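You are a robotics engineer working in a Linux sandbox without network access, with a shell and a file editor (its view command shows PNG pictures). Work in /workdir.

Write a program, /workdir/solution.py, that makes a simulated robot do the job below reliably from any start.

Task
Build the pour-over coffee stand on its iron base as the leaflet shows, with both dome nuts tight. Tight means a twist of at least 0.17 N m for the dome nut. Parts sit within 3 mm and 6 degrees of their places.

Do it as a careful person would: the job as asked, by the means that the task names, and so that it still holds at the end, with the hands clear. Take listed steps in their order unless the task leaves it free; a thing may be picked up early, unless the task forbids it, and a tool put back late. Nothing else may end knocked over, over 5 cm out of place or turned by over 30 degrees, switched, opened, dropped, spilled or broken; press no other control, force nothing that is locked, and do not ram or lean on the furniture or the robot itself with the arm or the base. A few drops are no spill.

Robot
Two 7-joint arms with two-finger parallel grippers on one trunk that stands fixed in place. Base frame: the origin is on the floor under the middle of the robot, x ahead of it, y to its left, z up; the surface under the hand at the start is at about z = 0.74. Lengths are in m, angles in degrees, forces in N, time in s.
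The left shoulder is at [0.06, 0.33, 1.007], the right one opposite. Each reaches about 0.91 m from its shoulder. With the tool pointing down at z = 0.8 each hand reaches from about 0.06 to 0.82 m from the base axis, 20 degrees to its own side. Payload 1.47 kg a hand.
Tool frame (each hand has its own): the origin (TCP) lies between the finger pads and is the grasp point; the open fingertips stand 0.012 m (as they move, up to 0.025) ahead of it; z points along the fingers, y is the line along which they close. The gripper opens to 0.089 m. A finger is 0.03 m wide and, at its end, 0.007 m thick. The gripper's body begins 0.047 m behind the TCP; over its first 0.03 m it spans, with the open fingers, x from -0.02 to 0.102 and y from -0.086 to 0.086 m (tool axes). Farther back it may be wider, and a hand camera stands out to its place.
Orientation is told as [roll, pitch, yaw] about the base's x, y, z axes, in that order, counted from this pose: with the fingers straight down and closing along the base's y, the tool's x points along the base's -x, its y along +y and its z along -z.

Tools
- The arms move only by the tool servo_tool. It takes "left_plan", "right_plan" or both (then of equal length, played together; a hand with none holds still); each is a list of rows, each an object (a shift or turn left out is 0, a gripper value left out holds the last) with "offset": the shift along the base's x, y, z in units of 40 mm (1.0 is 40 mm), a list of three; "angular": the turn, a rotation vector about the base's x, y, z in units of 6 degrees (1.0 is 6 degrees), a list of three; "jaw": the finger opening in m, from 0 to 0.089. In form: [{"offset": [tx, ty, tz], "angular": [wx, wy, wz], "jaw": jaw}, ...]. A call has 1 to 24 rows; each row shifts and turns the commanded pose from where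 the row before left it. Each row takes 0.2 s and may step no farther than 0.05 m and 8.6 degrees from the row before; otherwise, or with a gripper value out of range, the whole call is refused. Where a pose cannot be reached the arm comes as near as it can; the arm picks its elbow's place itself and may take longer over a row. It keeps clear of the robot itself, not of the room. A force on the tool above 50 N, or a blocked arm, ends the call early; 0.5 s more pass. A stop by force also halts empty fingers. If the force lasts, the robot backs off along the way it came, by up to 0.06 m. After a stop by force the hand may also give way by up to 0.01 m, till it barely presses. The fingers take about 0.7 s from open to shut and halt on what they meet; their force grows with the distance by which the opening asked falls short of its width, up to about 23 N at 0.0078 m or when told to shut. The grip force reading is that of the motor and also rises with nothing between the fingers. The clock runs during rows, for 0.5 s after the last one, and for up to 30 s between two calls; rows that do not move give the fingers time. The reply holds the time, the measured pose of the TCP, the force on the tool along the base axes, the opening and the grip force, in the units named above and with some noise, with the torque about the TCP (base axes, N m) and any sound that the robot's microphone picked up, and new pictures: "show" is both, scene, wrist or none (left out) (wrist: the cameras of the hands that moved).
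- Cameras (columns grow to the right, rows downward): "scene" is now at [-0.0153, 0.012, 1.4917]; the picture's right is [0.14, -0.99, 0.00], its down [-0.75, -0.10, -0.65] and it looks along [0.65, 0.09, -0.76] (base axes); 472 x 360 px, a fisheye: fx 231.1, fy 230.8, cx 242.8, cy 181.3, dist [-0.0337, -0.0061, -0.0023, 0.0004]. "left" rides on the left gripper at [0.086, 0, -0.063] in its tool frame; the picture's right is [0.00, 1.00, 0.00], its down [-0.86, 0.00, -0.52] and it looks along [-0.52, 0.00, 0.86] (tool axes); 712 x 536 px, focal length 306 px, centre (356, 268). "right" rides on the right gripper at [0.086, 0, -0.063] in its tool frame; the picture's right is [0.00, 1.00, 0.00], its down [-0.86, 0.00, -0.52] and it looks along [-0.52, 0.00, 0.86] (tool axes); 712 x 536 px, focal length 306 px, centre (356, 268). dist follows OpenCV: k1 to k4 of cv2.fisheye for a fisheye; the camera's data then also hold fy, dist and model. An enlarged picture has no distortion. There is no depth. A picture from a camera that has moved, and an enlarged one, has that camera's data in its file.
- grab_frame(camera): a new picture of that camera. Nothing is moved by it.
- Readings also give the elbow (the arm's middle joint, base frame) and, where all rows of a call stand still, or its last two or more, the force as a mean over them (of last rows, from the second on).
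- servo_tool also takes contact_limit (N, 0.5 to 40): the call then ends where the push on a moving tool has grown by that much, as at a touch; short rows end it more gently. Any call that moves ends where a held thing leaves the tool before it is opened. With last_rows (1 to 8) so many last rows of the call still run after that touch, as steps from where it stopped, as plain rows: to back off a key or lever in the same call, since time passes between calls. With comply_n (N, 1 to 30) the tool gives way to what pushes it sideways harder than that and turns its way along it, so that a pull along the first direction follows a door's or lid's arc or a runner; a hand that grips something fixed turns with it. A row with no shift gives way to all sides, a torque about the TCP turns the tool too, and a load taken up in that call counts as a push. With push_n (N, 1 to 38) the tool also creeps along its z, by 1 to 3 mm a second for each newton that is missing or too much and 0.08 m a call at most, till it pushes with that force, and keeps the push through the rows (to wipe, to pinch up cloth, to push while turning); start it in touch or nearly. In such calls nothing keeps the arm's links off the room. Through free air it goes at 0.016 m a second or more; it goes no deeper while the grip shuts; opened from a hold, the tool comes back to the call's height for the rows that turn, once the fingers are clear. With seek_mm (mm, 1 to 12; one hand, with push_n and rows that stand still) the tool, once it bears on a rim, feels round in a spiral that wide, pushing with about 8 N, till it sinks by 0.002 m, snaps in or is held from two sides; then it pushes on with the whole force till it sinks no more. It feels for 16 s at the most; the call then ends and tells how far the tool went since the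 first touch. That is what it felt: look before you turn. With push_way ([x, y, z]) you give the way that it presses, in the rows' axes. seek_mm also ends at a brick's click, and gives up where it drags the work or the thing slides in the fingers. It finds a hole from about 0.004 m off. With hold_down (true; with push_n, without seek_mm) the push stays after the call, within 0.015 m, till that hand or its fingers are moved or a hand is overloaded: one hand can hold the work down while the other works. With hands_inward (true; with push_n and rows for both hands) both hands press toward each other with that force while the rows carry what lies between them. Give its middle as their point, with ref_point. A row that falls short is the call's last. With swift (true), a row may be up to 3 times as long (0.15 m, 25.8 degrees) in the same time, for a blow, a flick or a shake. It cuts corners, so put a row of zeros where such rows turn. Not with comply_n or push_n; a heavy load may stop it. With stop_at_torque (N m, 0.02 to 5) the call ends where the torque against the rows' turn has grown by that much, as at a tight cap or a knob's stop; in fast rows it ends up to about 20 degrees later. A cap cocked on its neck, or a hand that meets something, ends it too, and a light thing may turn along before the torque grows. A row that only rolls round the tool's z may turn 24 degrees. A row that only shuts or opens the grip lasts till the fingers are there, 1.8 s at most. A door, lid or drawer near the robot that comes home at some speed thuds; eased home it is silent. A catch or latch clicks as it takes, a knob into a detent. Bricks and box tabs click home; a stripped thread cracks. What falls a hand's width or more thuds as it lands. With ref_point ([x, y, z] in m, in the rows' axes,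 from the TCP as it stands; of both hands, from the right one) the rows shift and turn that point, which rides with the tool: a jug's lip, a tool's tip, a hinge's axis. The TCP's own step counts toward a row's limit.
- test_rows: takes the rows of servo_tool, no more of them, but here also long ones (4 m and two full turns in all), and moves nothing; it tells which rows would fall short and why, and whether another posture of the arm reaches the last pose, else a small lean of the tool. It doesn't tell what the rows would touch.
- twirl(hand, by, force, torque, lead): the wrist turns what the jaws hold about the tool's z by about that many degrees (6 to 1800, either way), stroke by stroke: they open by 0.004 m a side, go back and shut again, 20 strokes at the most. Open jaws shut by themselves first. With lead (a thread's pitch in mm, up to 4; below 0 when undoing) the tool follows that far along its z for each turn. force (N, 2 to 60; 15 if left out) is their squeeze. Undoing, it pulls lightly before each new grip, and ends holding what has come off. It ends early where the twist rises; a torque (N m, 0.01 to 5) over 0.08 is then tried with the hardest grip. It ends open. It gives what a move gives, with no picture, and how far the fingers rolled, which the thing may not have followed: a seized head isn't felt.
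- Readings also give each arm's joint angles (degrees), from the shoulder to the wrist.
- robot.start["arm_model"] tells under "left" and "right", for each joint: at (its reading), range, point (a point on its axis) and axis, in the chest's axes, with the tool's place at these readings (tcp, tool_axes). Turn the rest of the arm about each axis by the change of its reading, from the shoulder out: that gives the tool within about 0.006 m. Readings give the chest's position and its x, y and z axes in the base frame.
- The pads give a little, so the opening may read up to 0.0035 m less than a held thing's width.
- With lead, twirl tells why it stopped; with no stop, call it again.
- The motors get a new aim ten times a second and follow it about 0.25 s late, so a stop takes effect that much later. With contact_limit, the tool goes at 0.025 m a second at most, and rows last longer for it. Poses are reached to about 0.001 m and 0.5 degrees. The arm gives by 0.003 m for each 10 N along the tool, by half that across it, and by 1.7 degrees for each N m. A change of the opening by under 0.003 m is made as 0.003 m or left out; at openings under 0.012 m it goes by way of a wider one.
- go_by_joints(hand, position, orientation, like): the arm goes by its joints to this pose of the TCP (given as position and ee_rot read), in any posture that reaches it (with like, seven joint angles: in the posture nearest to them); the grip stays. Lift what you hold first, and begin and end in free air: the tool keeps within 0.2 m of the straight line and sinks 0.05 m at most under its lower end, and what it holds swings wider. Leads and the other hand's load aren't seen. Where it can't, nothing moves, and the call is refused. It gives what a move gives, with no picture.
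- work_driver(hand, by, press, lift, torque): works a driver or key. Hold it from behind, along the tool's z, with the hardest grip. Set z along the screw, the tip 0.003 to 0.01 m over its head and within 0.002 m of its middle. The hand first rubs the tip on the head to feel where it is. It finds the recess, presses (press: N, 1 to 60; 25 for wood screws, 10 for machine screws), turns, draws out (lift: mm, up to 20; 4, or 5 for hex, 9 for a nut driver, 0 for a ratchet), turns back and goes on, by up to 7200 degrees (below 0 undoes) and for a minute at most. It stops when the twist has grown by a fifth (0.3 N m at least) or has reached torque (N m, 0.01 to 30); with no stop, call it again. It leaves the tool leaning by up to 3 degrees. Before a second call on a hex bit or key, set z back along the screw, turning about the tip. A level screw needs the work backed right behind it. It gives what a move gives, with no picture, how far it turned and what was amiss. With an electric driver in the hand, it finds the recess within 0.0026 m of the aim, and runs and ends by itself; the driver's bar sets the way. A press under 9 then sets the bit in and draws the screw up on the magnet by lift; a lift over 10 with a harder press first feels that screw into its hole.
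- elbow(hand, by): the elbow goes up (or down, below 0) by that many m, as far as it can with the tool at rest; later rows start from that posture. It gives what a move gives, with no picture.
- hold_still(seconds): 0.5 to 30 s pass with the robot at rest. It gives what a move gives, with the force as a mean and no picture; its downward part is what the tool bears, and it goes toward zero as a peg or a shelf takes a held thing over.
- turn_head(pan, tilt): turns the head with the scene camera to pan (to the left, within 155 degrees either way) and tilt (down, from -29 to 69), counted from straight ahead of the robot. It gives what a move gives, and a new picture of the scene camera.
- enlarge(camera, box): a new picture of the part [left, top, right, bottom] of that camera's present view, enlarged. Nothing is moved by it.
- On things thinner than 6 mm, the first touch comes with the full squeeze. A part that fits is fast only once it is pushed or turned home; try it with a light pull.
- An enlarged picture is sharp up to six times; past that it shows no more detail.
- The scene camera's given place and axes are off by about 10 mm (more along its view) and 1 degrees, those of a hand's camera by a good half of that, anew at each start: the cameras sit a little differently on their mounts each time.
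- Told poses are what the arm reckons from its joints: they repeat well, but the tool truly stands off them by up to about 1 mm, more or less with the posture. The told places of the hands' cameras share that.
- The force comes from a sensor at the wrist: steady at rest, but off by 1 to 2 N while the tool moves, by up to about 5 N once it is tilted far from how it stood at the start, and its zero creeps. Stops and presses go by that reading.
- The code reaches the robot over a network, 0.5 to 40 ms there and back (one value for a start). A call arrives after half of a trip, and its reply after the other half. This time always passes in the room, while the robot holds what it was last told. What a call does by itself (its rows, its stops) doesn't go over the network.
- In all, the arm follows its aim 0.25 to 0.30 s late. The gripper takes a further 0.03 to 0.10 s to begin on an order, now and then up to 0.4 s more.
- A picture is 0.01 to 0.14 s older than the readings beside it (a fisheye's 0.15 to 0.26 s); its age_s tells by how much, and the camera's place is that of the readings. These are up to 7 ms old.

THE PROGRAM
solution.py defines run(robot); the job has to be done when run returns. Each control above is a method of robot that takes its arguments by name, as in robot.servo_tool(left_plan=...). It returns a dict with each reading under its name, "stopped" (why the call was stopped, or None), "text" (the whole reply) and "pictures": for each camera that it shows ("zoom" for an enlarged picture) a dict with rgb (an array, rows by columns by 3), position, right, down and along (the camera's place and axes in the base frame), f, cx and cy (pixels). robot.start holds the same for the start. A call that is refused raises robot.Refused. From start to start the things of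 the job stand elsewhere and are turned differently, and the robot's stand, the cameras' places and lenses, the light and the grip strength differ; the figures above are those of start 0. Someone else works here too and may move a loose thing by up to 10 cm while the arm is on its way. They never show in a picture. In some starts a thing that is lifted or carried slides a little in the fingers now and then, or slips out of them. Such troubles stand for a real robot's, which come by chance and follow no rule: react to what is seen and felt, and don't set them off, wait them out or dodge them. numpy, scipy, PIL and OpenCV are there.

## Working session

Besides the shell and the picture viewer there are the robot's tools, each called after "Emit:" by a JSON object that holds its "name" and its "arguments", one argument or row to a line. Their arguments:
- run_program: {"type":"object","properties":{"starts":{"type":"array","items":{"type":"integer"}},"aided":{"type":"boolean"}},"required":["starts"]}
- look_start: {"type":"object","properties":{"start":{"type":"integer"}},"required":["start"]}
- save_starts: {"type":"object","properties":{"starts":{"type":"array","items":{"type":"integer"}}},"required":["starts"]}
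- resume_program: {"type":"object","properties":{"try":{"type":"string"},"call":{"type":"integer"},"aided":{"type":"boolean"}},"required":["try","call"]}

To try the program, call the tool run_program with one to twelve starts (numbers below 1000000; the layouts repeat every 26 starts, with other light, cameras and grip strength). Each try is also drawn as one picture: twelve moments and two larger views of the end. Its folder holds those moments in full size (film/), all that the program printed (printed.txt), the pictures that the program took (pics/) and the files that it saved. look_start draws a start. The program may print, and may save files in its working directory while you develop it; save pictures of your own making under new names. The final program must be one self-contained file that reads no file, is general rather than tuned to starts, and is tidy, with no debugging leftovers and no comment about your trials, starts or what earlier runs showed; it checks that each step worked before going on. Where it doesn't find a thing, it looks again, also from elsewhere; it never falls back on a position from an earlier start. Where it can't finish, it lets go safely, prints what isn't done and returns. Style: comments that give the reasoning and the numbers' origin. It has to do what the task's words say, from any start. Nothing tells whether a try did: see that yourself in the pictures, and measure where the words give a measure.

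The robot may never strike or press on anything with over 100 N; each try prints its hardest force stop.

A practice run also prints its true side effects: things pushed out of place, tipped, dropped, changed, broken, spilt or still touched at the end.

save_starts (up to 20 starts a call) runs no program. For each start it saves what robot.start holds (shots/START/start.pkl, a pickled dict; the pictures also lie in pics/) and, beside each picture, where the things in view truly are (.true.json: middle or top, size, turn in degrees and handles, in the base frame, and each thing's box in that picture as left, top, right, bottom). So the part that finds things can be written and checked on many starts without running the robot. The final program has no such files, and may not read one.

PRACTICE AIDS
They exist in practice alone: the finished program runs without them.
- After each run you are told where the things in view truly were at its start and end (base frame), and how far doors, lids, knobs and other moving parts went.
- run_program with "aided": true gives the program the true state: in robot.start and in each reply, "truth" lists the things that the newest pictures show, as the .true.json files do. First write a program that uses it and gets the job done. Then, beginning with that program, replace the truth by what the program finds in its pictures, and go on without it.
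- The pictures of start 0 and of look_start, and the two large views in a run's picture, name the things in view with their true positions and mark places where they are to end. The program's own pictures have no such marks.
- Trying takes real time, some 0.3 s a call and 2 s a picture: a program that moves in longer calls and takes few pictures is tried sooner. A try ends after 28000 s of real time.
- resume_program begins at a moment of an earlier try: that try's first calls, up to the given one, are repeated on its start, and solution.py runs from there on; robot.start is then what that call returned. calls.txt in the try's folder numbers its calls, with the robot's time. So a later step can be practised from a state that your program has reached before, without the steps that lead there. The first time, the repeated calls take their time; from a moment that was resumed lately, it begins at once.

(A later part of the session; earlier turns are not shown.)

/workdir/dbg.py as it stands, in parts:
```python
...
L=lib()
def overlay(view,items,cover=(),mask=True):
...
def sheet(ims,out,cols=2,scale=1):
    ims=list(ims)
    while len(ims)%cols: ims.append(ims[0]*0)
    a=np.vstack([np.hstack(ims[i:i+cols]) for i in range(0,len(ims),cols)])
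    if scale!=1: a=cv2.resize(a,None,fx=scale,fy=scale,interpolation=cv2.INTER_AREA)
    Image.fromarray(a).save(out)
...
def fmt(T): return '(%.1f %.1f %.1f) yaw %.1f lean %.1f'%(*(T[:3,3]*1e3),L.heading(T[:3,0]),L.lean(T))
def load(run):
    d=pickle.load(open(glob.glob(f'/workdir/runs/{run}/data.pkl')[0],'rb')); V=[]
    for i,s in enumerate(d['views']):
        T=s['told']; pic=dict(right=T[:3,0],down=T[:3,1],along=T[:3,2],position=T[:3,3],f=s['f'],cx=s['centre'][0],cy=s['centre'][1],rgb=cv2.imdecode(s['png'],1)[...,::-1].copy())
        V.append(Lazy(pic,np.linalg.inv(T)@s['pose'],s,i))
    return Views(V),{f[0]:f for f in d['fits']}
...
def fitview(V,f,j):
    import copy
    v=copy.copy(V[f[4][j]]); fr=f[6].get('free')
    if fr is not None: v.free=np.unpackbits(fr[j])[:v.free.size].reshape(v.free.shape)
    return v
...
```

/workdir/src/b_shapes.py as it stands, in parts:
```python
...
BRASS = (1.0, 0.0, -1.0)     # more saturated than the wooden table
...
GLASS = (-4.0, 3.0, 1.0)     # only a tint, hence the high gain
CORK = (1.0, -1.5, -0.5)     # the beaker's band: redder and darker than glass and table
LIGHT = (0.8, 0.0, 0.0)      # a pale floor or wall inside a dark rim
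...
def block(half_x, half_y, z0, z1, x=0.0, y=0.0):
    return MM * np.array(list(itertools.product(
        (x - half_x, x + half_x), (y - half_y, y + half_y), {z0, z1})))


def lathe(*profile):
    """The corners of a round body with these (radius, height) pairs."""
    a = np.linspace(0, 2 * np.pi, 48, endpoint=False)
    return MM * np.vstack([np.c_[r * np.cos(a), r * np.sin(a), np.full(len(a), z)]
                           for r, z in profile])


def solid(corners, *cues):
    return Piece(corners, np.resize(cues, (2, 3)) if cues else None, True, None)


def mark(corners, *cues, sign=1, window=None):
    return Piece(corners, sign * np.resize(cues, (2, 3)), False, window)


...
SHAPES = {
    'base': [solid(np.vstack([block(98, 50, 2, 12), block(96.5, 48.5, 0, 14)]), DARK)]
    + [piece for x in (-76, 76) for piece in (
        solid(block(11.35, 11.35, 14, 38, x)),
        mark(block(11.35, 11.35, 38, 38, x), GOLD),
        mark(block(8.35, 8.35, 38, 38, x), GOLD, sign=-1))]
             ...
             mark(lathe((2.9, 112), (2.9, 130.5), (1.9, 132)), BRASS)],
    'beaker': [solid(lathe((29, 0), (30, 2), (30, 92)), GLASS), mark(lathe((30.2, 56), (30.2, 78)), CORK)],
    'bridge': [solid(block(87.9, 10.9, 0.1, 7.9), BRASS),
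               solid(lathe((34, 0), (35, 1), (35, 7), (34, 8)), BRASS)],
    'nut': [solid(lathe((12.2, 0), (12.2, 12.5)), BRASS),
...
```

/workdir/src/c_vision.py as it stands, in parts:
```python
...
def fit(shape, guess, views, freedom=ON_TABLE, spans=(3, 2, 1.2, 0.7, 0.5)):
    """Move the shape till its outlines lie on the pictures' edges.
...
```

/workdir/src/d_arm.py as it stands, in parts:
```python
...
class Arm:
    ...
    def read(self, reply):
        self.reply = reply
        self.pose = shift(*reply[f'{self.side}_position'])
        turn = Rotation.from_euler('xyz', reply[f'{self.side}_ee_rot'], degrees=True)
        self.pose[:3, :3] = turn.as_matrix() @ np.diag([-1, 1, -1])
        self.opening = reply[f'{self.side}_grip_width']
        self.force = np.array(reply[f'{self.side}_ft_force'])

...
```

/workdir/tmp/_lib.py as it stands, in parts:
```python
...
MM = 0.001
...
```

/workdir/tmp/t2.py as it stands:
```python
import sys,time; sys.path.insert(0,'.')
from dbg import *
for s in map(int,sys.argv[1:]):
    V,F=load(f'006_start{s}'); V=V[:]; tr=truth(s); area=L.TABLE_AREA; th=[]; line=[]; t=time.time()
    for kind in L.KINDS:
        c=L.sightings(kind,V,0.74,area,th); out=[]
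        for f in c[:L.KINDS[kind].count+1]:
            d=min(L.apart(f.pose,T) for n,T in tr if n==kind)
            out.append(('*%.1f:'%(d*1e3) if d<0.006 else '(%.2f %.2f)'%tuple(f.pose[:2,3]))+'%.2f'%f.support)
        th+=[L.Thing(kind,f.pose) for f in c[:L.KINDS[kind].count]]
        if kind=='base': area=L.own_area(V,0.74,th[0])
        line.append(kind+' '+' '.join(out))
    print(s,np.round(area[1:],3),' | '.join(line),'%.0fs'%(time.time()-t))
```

```bash
cd /workdir && cat > lg.sh <<'EOF'
#!/bin/bash
# lg.sh RUN [from-pattern] : condensed log
f=$(ls -d /workdir/runs/$1 | tail -1)/log.txt
sed -n "/${2:-PLAN}/,\$p" $f | grep -v -E '^[0-9]+ t[0-9]+ . (travel|fly|take|swing|put|release|settle)<[a-z_<>]* +\[.*q \[[-0-9, ]*\] *$' | sed -E 's/ T \[[^]]*\]//; s/ +/ /g; s/(locate|measure_grip|fit_part)\/see //; s/\{.contact_limit.: [0-9.]*\}//; s/stopped in row ([0-9]+) \([a-z]+ hand\): TOUCH/touch\1/' | cut -c1-${W:-330}
EOF
chmod +x lg.sh; ./lg.sh 009_start3
```

```text
PLAN post left 5.3 0 270 (775.9 130.4 746.5) yaw -0.6 lean 0.0
 fit#3 post v[14, 15] sup 0.77 n 264 moved [ 0.1 -0.1 0.2] (776.0 130.3 746.7) yaw 0.9 lean 0.0
51 t72 L feel<take  [776.2, 130.8, 847.4] F [0.3, 0.5, 0.3] jaw 39.5/0 q [20, 43, -5, 88, -24, 16, 39] 
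 fit#4 post v[16] sup 0.88 n 122 moved [-0.5 -0. -0.3] (775.5 130.3 746.4) yaw 0.7 lean 0.0
53 t74 L set_jaw<take [776.2, 130.8, 847.5] F [0.5, 0.4, 0.3] jaw 16.0/28 q [20, 43, -5, 88, -24, 16, 39] 
 fit#5 post v[17, 18] sup 0.93 n 127 moved [-0.7 -0.8 -2.2] (644.5 76.9 789.8) yaw 0.2 lean 0.6
 fit#6 base v[17, 18] sup 0.95 n 897 moved [-0.2 0.3 -0.6] (665.1 0.4 738.0) yaw 90.3 lean 0.0
 off [-0.36 -0.25 -0.24] [0.06 0.19 0.2 ]
63 t86 L feel<put  [666.4, 76.2, 875.6] F [-0.1, 0.5, -0.3] jaw 16.0/27 q [35, 27, -13, 109, -34, 15, 56] STOP touch8 
 left True 20.27 [-0.26 -0.25]
64 t105 L seek<put {'push_n': 8, 'push_way': [0, 0, -1], 'seek_mm': 3} [666.1, 76.3, 852.9] F [-1.3, 1.1, 9.4] jaw 16.0/28 q [36, 29, -15, 110, -35, 10, 58] ['the left tool went since the first touch: [-0.0005, 0.0006, -0.0007]']
 left -2.45 [-0.56 -0.15]
65 t106 L set_jaw<release [666.1, 76.3, 853.0] F [0.6, 0.2, 0.1] jaw 30.0/0 q [36, 29, -15, 110, -35, 10, 58] 
 fit#7 post v[19] sup 0.92 n 79 moved [-1.7 -0.7 -1.4] (663.5 75.4 751.3) yaw -0.1 lean 1.0
PLAN post left 12.7 0 270 (776.7 70.6 746.5) yaw 2.3 lean 0.0
 fit#8 post v[20, 21] sup 0.77 n 264 moved [ 0.3 -0.2 0.2] (777.0 70.4 746.7) yaw 1.1 lean 0.0
75 t119 L feel<take  [776.8, 70.3, 847.5] F [0.7, 0.4, 0.0] jaw 40.1/0 q [32, 48, -14, 81, -11, 20, 36] 
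 fit#9 post v[22] sup 0.82 n 122 moved [ 0.1 0.2 -0.1] (777.2 70.5 746.6) yaw 0.7 lean 0.0
77 t121 L set_jaw<take [776.8, 70.2, 847.7] F [0.8, 0.5, 0.3] jaw 16.0/28 q [32, 48, -14, 81, -11, 20, 36] 
 fit#10 post v[23, 24] sup 0.96 n 127 moved [-0. -0.3 -2.3] (644.9 -74.6 789.9) yaw 0.2 lean 0.5
 fit#11 base v[23, 24] sup 0.97 n 750 moved [ 0.2 0.2 -0.1] (665.3 0.6 738.0) yaw 90.0 lean 0.0
 off [-0.54 0.04 0.52] [ 0.42 -0.26 0.15]
86 t135 L feel<put  [665.5, -75.4, 854.0] F [-1.6, 0.7, 3.6] jaw 16.0/27 q [53, 44, -21, 87, -18, 25, 56] 
 left False -1.28 [-0.74 0.04]
87 t137 L set_jaw<release [665.4, -75.3, 854.1] F [0.3, 0.5, -0.4] jaw 30.0/0 q [53, 44, -21, 87, -18, 25, 56] 
 fit#12 post v[25] sup 0.96 n 80 moved [-0.7 -0.2 1.9] (663.7 -75.9 753.9) yaw 0.6 lean 1.1
PLAN beaker right 10.3 45 330 (577.5 194.9 739.4) yaw 2.1 lean 0.0
 fit#13 beaker v[26, 27] sup 0.94 n 760 moved [-0.6 -0.3 -0.4] (577.9 195.6 739.0) yaw 49.5 lean 0.0
97 t152 R feel<take  [578.0, 194.6, 813.3] F [0.1, 0.1, 0.1] jaw 82.1/0 q [43, 53, 2, 68, -1, 43, -4] 
 fit#14 beaker v[28] sup 0.87 n 239 moved [-0.1 -0.1 0.1] (577.8 195.5 739.1) yaw 50.3 lean 0.0
99 t153 R set_jaw<take [577.8, 194.5, 813.5] F [-0.1, -0.1, 0.2] jaw 60.0/27 q [43, 52, 2, 68, -1, 43, -4] 
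 fit#15 beaker v[29] sup 0.60 n 143 moved [-0.9 -1.4 1.8] (653.6 -18.8 773.7) yaw 61.1 lean 2.1
 fit#16 base v[29] sup 0.97 n 366 moved [-0.5 -0.1 0.3] (664.7 0.5 738.3) yaw 90.0 lean 0.0
 off [ 0.1 -0.28 -0.73] [0.15 0.13 0.34]
107 t168 R feel<put  [664.5, 0.1, 828.4] F [-0.1, 0.2, 0.4] jaw 59.7/27 q [21, 41, 6, 86, 8, 37, -40] STOP touch8 
 left True 3.47 [ 0.1 -0.08]
108 t185 R seek<put {'push_n': 8, 'push_way': [0, 0, -1], 'seek_mm': 3} [664.6, 0.9, 827.4] F [0.2, -2.7, 7.9] jaw 59.7/27 q [20, 41, 8, 86, 8, 37, -42] ['the right tool went since the first touch: [-0.0001, 0.0009, -0.0008]']
 left 2.48 [0.2 0.72]
109 t187 R set_jaw<release [664.4, 0.8, 827.4] F [0.2, 0.1, 0.3] jaw 73.9/0 q [20, 41, 8, 86, 8, 37, -42] 
 fit#17 beaker v[30] sup 0.74 n 322 moved [0.2 0.3 1.1] (664.4 0.9 753.1) yaw 63.7 lean 0.5
PLAN bridge left 11.4 180 180 (514.8 -1.8 754.0) yaw 123.0 lean 0.0
 fit#18 bridge v[31, 32] sup 0.84 n 393 moved [-0.3 0.6 -1.6] (514.5 -1.2 752.4) yaw -56.8 lean 0.0
120 t201 L feel<take  [515.3, -0.3, 766.7] F [0.7, 0.5, 0.3] jaw 88.3/0 q [28, 29, 7, 118, 2, 21, -24] 
 fit#19 bridge v[33] sup 0.78 n 169 moved [-0.1 -0.8 -0.2] (514.4 -1.0 752.2) yaw -56.7 lean 0.0
122 t203 L set_jaw<take [515.2, -0.3, 766.7] F [0.9, 0.5, 0.2] jaw 69.5/28 q [28, 29, 7, 118, 2, 21, -25] 
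 fit#20 bridge v[34] sup 0.93 n 141 moved [ 0.1 -1.2 1.1] (666.1 20.2 899.6) yaw -90.3 lean 1.1
 fit#21 base v[34] sup 1.00 n 161 moved [-0.1 -0.5 -0.3] (664.6 -0.0 738.0) yaw 90.0 lean 0.0
 off [ 0.2 -0.08 -0.39] [-0.34 0.19 -0.41]
131 t218 L feel<put  [665.0, -0.2, 878.8] F [0.9, 0.4, -1.7] jaw 69.5/28 q [18, 46, 11, 67, 2, 62, -64] STOP touch19 
 left True 1.41 [ 0.4 -0.18]
132 t219 L set_jaw<release [665.0, -0.2, 878.9] F [0.7, 0.6, 0.0] jaw 83.2/0 q [18, 46, 11, 66, 2, 62, -64] 
 fit#22 bridge v[35] sup 0.79 n 213 moved [ 0.6 -0.7 0.2] (665.3 -0.2 864.5) yaw -89.9 lean 0.7
PLAN nut left 7.1 345 270 (455.2 178.5 738.8) yaw 0.6 lean 0.0
 fit#23 nut v[36, 37] sup 0.87 n 202 moved [ 0.5 -0.2 0.7] (454.7 178.3 739.5) yaw -14.3 lean 0.0
141 t231 L feel<take  [454.6, 177.9, 767.6] F [0.5, 0.4, 0.1] jaw 39.5/0 q [18, 13, 2, 138, 0, 28, 7] 
 fit#24 nut v[38] sup 1.00 n 41 moved [0.3 0.3 0.1] (455.0 178.6 739.6) yaw -14.4 lean 0.0
143 t233 L set_jaw<take [454.7, 177.8, 767.8] F [0.9, 0.5, 0.5] jaw 23.6/28 q [19, 13, 2, 138, -1, 28, 8] 
145 t236 L travel<put [454.8, 177.6, 928.1] F [0.8, 0.3, -0.1] jaw 0.0/23 q [18, -6, 2, 130, 0, 56, 6] STOP stopped in row 5 (left hand): the held thing left the tool; the commanded pose is now the measured one 
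Traceback (most recent call last):
 File "solution.py", line 1099, in run
 try: (globals().get('dev') or _run)(_Spy(robot))
 ~~~~~~~~~~~~~~~~~~~~~~~~~~~~~~^^^^^^^^^^^^^
 File "solution.py", line 1046, in run
 job.fit_part(Seat('nut', posts[0], shift(z=POST_WOOD + BRIDGE_THICK), 12 * MM))
 ~~~~~~~~~~~~^^^^^^^^^^^^^^^^^^^^^^^^^^^^^^^^^^^^^^^^^^^^^^^^^^^^^^^^^^^^^^^^^^^
 File "solution.py", line 1029, in fit_part
 self.put(seat, plan)
 ~~~~~~~~^^^^^^^^^^^^
 File "solution.py", line 980, in put
 self.travel(behind @ goal(seat.depth + 15 * MM))
 ~~~~~~~~~~~^^^^^^^^^^^^^^^^^^^^^^^^^^^^^^^^^^^^^
 File "solution.py", line 898, in travel
 arm.go(across[0], rest=0)
 ~~~~~~^^^^^^^^^^^^^^^^^^^
 File "solution.py", line 579, in go
 raise Trouble(f'the {self.side} arm ended {short / MM:.0f} mm from its aim ({stopped})')
<run_path>.Trouble: the left arm ended 1 mm from its aim (stopped in row 5 (left hand): the held thing left the tool; the commanded pose is now the measured one)

real 386.95250034332275
```

View /workdir/runs/009_start3/film.png

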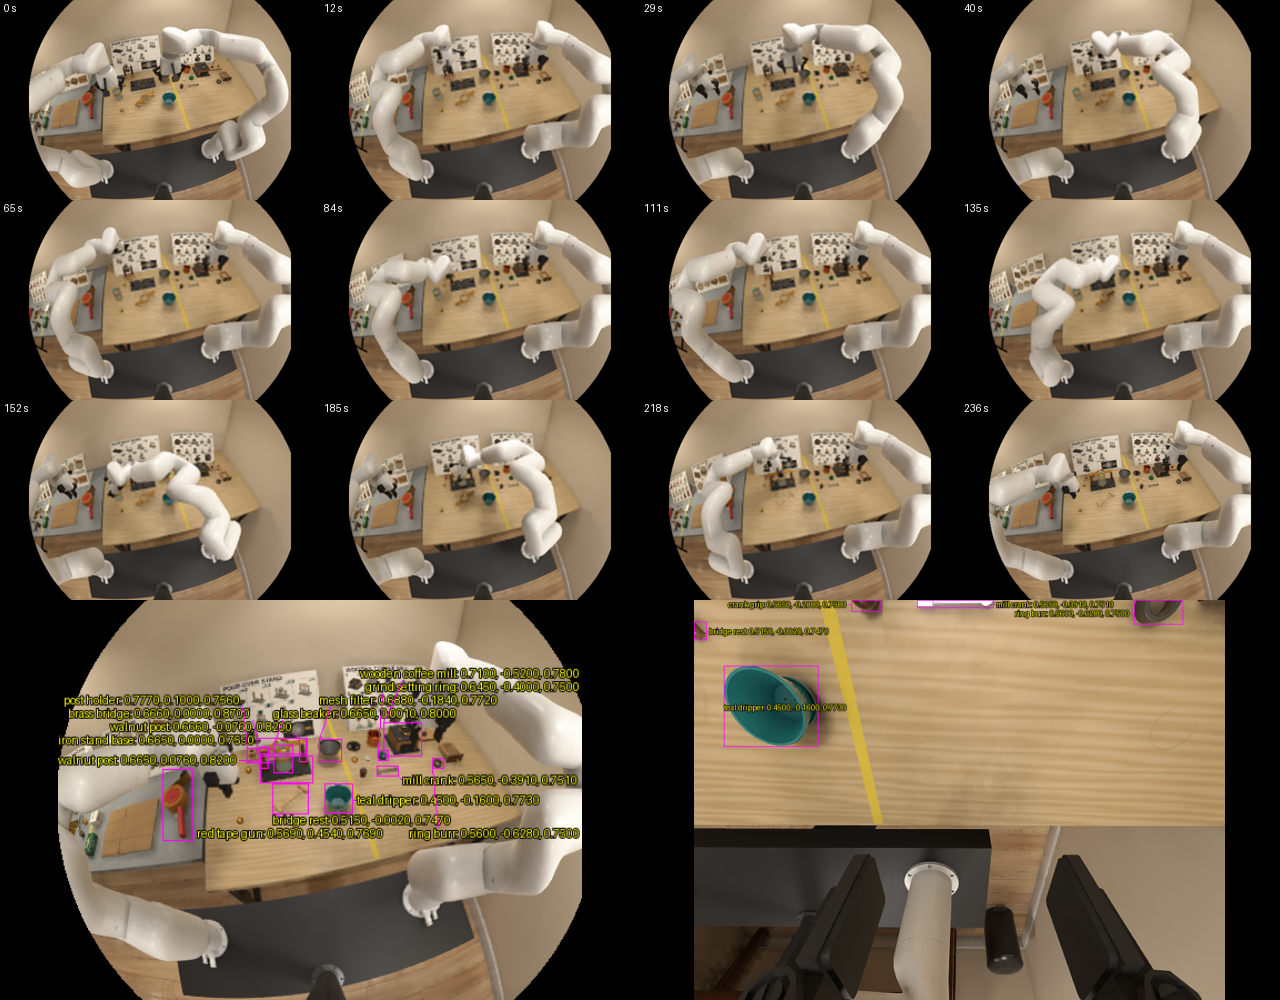

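```bash
cd /workdir && grep -E "^(14[0-5]|106|107|130|131) " runs/009_start3/log.txt | cut -c1-200; tail -8 runs/009_start3/calls.txt | cut -c1-200; python3 dbg.py 009_start3 0.62 4 f15 f16 f17 f20 f21 f22 f23:1 f24
```

```text
106 t165 R put<fit_part  [664.5, -0.1, 834.2] F [-0.1, 0.3, -0.9] T [-0.06, 0.0, 0.0] jaw 59.7/28 q [21, 40, 6, 86, 8, 38, -40]  
107 t168 R feel<put {'contact_limit': 5} [664.5, 0.1, 828.4] F [-0.1, 0.2, 0.4] T [-0.07, 0.02, 0.0] jaw 59.7/27 q [21, 41, 6, 86, 8, 37, -40] STOP stopped in row 8 (right hand): TOUCH 
130 t214 L put<fit_part  [664.8, -0.1, 901.0] F [0.4, 0.6, -2.4] T [-0.07, 0.06, 0.0] jaw 69.5/27 q [18, 45, 11, 65, 2, 65, -64]  
131 t218 L feel<put {'contact_limit': 5} [665.0, -0.2, 878.8] F [0.9, 0.4, -1.7] T [-0.06, 0.13, 0.0] jaw 69.5/28 q [18, 46, 11, 67, 2, 62, -64] STOP stopped in row 19 (left hand): TOUCH 
140 t229 L take<fit_part  [455.2, 177.8, 799.3] F [0.8, 0.6, -0.1] T [-0.08, 0.12, 0.01] jaw 39.5/0 q [18, 8, 2, 138, 0, 33, 6]  
141 t231 L feel<take {'contact_limit': 5} [454.6, 177.9, 767.6] F [0.5, 0.4, 0.1] T [-0.06, 0.09, 0.02] jaw 39.5/0 q [18, 13, 2, 138, 0, 28, 7]  
143 t233 L set_jaw<take  [454.7, 177.8, 767.8] F [0.9, 0.5, 0.5] T [-0.05, 0.09, 0.01] jaw 23.6/28 q [19, 13, 2, 138, -1, 28, 8]  
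144 t234 L take<fit_part  [454.8, 177.7, 797.8] F [0.6, 0.5, -0.8] T [-0.07, 0.1, 0.02] jaw 23.6/28 q [18, 8, 2, 138, -1, 33, 7]  
145 t236 L travel<put  [454.8, 177.6, 928.1] F [0.8, 0.3, -0.1] T [-0.04, 0.12, 0.01] jaw 0.0/23 q [18, -6, 2, 130, 0, 56, 6] STOP stopped in row 5 (left hand): the held thing left the tool; the comma
138 228.0 s grab_frame
139 228.0 s enlarge
140 229.3 s servo_tool
141 231.4 s servo_tool
142 231.5 s grab_frame
143 232.9 s servo_tool
144 234.4 s servo_tool
145 236.1 s servo_tool
```

View /workdir/tmp/a.png

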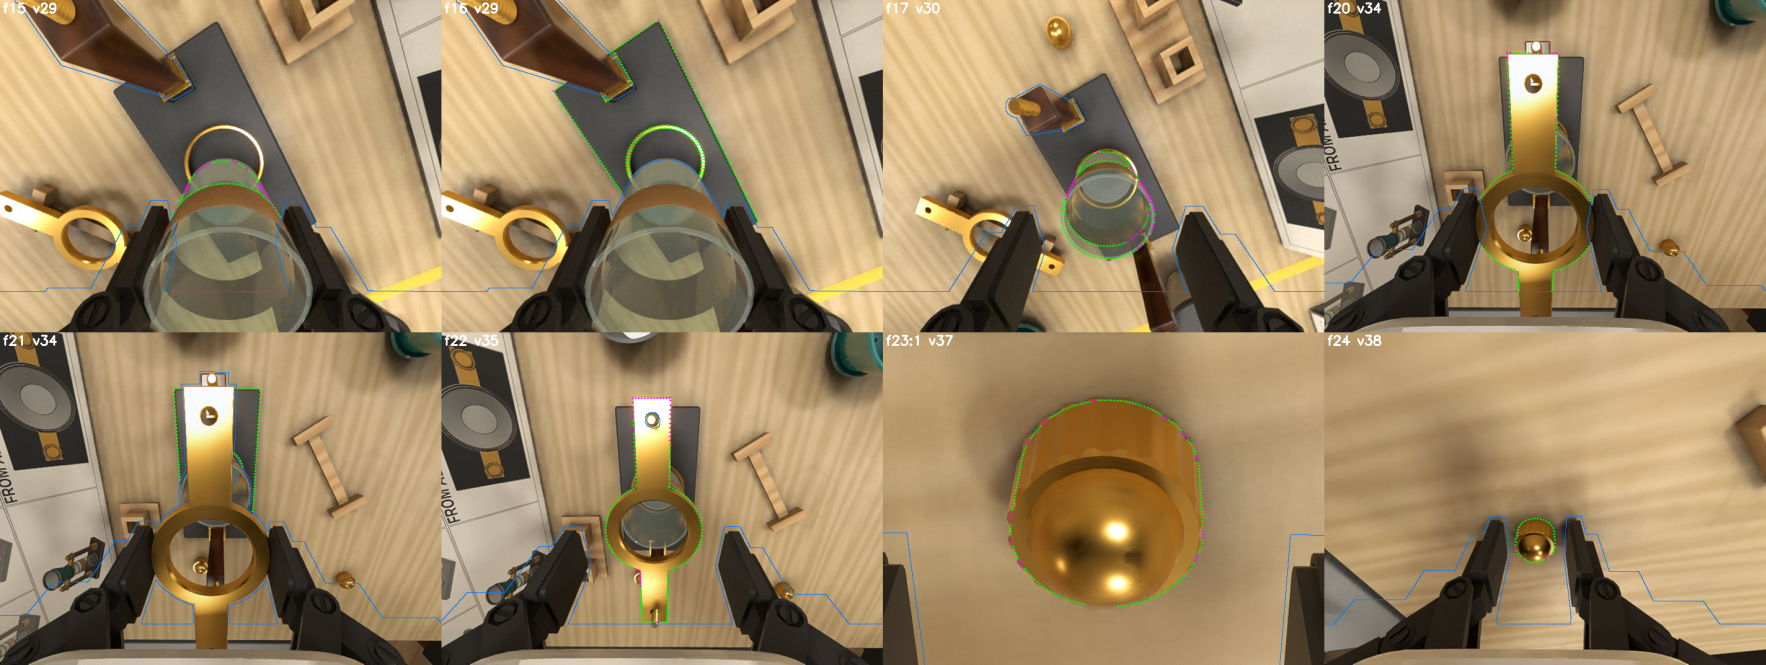

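```bash
cd /workdir
python3 - <<'EOF'
p='src/b_shapes.py'; s=open(p).read()
s=s.replace("""mark(lathe((30.2, 56), (30.2, 78)), CORK)],""","""mark(lathe((30.2, 56), (30.2, 78)), CORK),
               mark(lathe((29.8, 92)), BRASS, sign=-1)],""")
s=s.replace("solid(block(87.9, 10.9, 0.1, 7.9), BRASS)","solid(block(87.9, 10.9, 0.1, 7.9), BRASS, GLARE)").replace("(35, 7), (34, 8)), BRASS)","(35, 7), (34, 8)), BRASS, GLARE)")
s=s.replace("LIGHT = ","GLARE = (0.0, 0.0, 0.5)      # flat brass that mirrors a lamp\nLIGHT = ",1)
open(p,'w').write(s)
EOF
cat > tmp/t7.py <<'EOF'
import sys,time; sys.path.insert(0,'.')
from dbg import *
V,F=load('009_start3'); MM=1e-3; ims=[]
for n in (14,15,17,20,22):
    f=F[n]; vs=[fitview(V,f,j) for j in range(len(f[4]))]; g=f[3]
    r=L.fit(L.SHAPES[f[1]],g,vs,*f[5]); print(n,f[1],'%.2f'%r.support,r.count,fmt(r.pose),'was',fmt(f[7]))
    if n in(14,15): ims.append(cv2.resize(overlay(vs[0],[(f[1],r.pose)])[200:500,156:556],None,fx=2,fy=2,interpolation=cv2.INTER_CUBIC))
sheet(ims,'tmp/a.png',2)
EOF
python3 tmp/t7.py
```

```text
14 beaker 0.77 320 (577.9 195.6 739.1) yaw 50.1 lean 0.0 was (577.8 195.5 739.1) yaw 50.3 lean 0.0
15 beaker 0.55 184 (655.0 -18.1 774.2) yaw 61.1 lean 0.9 was (653.6 -18.8 773.7) yaw 61.1 lean 2.1
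17 beaker 0.67 478 (664.5 0.8 753.2) yaw 63.9 lean 0.6 was (664.4 0.9 753.1) yaw 63.7 lean 0.5
20 bridge 1.00 139 (666.2 20.5 899.0) yaw -90.1 lean 0.4 was (666.1 20.2 899.6) yaw -90.3 lean 1.1
22 bridge 0.99 213 (665.2 -0.4 864.5) yaw -90.1 lean 0.3 was (665.3 -0.2 864.5) yaw -89.9 lean 0.7
```

View /workdir/tmp/a.png

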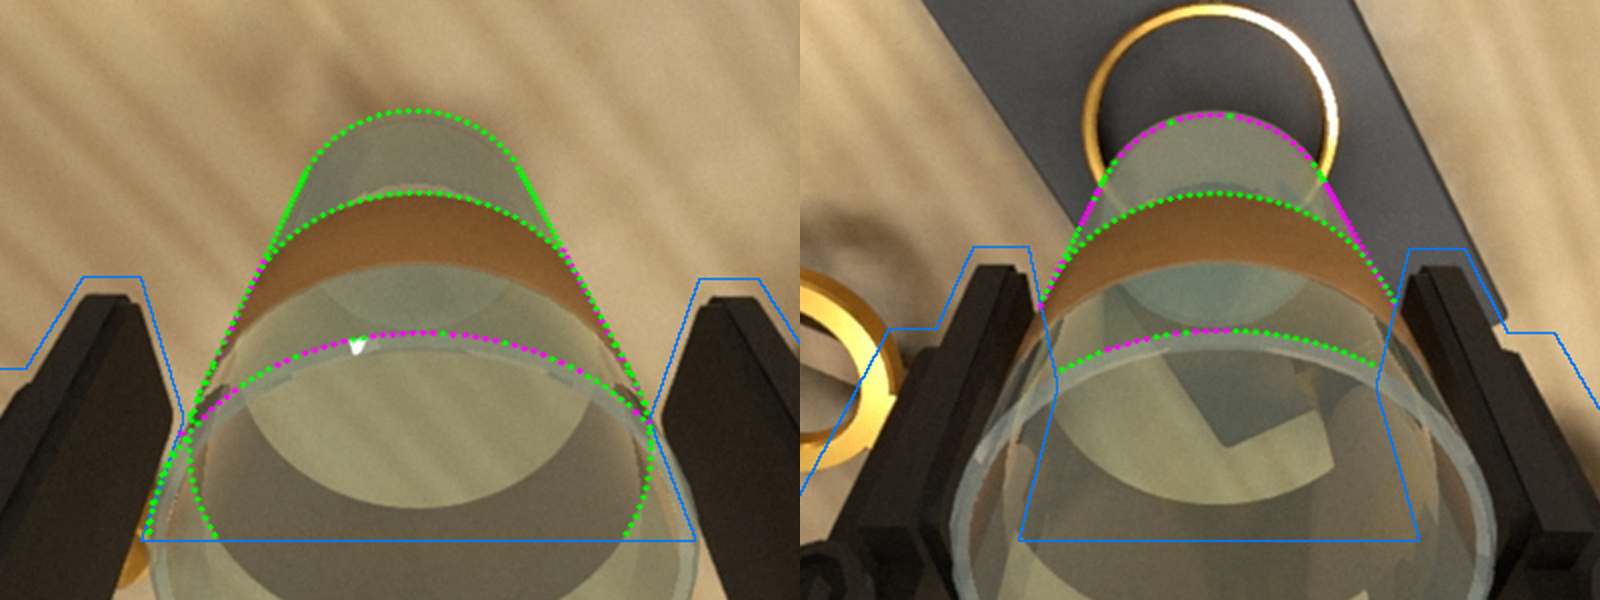

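```bash
cd /workdir && python3 - <<'EOF'
p='src/b_shapes.py'; s=open(p).read()
a=s.index("    'beaker':"); b=s.index("    'bridge':")
s=s[:a]+"""    'beaker': [solid(lathe((29, 0), (30, 2), (30, 92)), GLASS, LIGHT)]
    + [mark(lathe((30.1, z)), CORK, np.negative(CORK)) for z in (56, 78)],
"""+s[b:]
open(p,'w').write(s)
EOF
python3 tmp/t7.py; (python3 tmp/t2.py 6 7 > tmp/o1 2>&1 & python3 tmp/t2.py 9 5 > tmp/o2 2>&1; wait; cat tmp/o1 tmp/o2)
```

```text
14 beaker 0.83 363 (577.8 195.5 739.2) yaw 49.7 lean 0.0 was (577.8 195.5 739.1) yaw 50.3 lean 0.0
15 beaker 0.91 247 (655.4 -17.4 771.8) yaw 61.1 lean 0.4 was (653.6 -18.8 773.7) yaw 61.1 lean 2.1
17 beaker 0.84 440 (664.5 1.1 753.1) yaw 62.3 lean 0.4 was (664.4 0.9 753.1) yaw 63.7 lean 0.5
20 bridge 1.00 139 (666.2 20.5 899.0) yaw -90.1 lean 0.4 was (666.1 20.2 899.6) yaw -90.3 lean 1.1
22 bridge 0.99 213 (665.2 -0.4 864.5) yaw -90.1 lean 0.3 was (665.3 -0.2 864.5) yaw -89.9 lean 0.7
6 [ 0.833 -0.276  0.285] base *0.7:0.94 (0.48 0.33)0.24 | dripper *0.9:0.94 (0.71 -0.22)0.49 | filter *0.7:0.70 (0.83 -0.06)0.16 | bridge *0.4:0.90 (0.65 -0.30)0.31 | post *0.3:0.75 *0.5:0.65 (0.28 0.28)0.21 | beaker *0.5:0.72 (0.80 0.02)0.29 | nut *0.9:0.88 *1.0:0.86 (0.36 -0.28)0.36 23s
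7 [ 0.83  -0.228  0.333] base *0.2:0.94 (0.55 0.38)0.21 | dripper *0.9:0.91 (0.75 -0.20)0.32 | filter *1.4:0.67 (0.83 -0.04)0.15 | bridge *0.5:0.96 (0.57 -0.25)0.25 | post *0.2:0.74 *0.3:0.73 (0.26 0.33)0.28 | beaker *0.1:0.85 (0.84 0.18)0.27 | nut *1.3:0.92 *0.7:0.89 (0.60 -0.23)0.41 23s
9 [ 0.83  -0.126  0.438] base *0.4:0.99 (0.75 -0.40)0.19 | dripper *1.2:0.80 (0.71 -0.08)0.40 | filter *1.0:0.69 (0.81 0.20)0.18 | bridge *0.8:0.94 (0.54 -0.13)0.23 | post *0.3:0.79 *1.1:0.69 (0.82 -0.01)0.26 | beaker *0.7:0.77 (0.80 0.19)0.36 | nut *0.5:1.00 *1.3:0.90 (0.50 -0.13)0.35 22s
5 [ 0.824 -0.327  0.234] base *0.5:0.97 (0.49 0.28)0.22 | dripper *0.9:0.92 (0.62 -0.27)0.40 | filter *1.0:0.63 (0.27 -0.04)0.19 | bridge *1.0:0.92 (0.38 -0.29)0.32 | post *0.5:0.75 *0.2:0.70 (0.28 -0.32)0.23 | beaker *0.4:0.81 (0.84 -0.25)0.30 | nut *0.6:1.00 *0.2:0.89 (0.32 -0.32)0.31 23s
```

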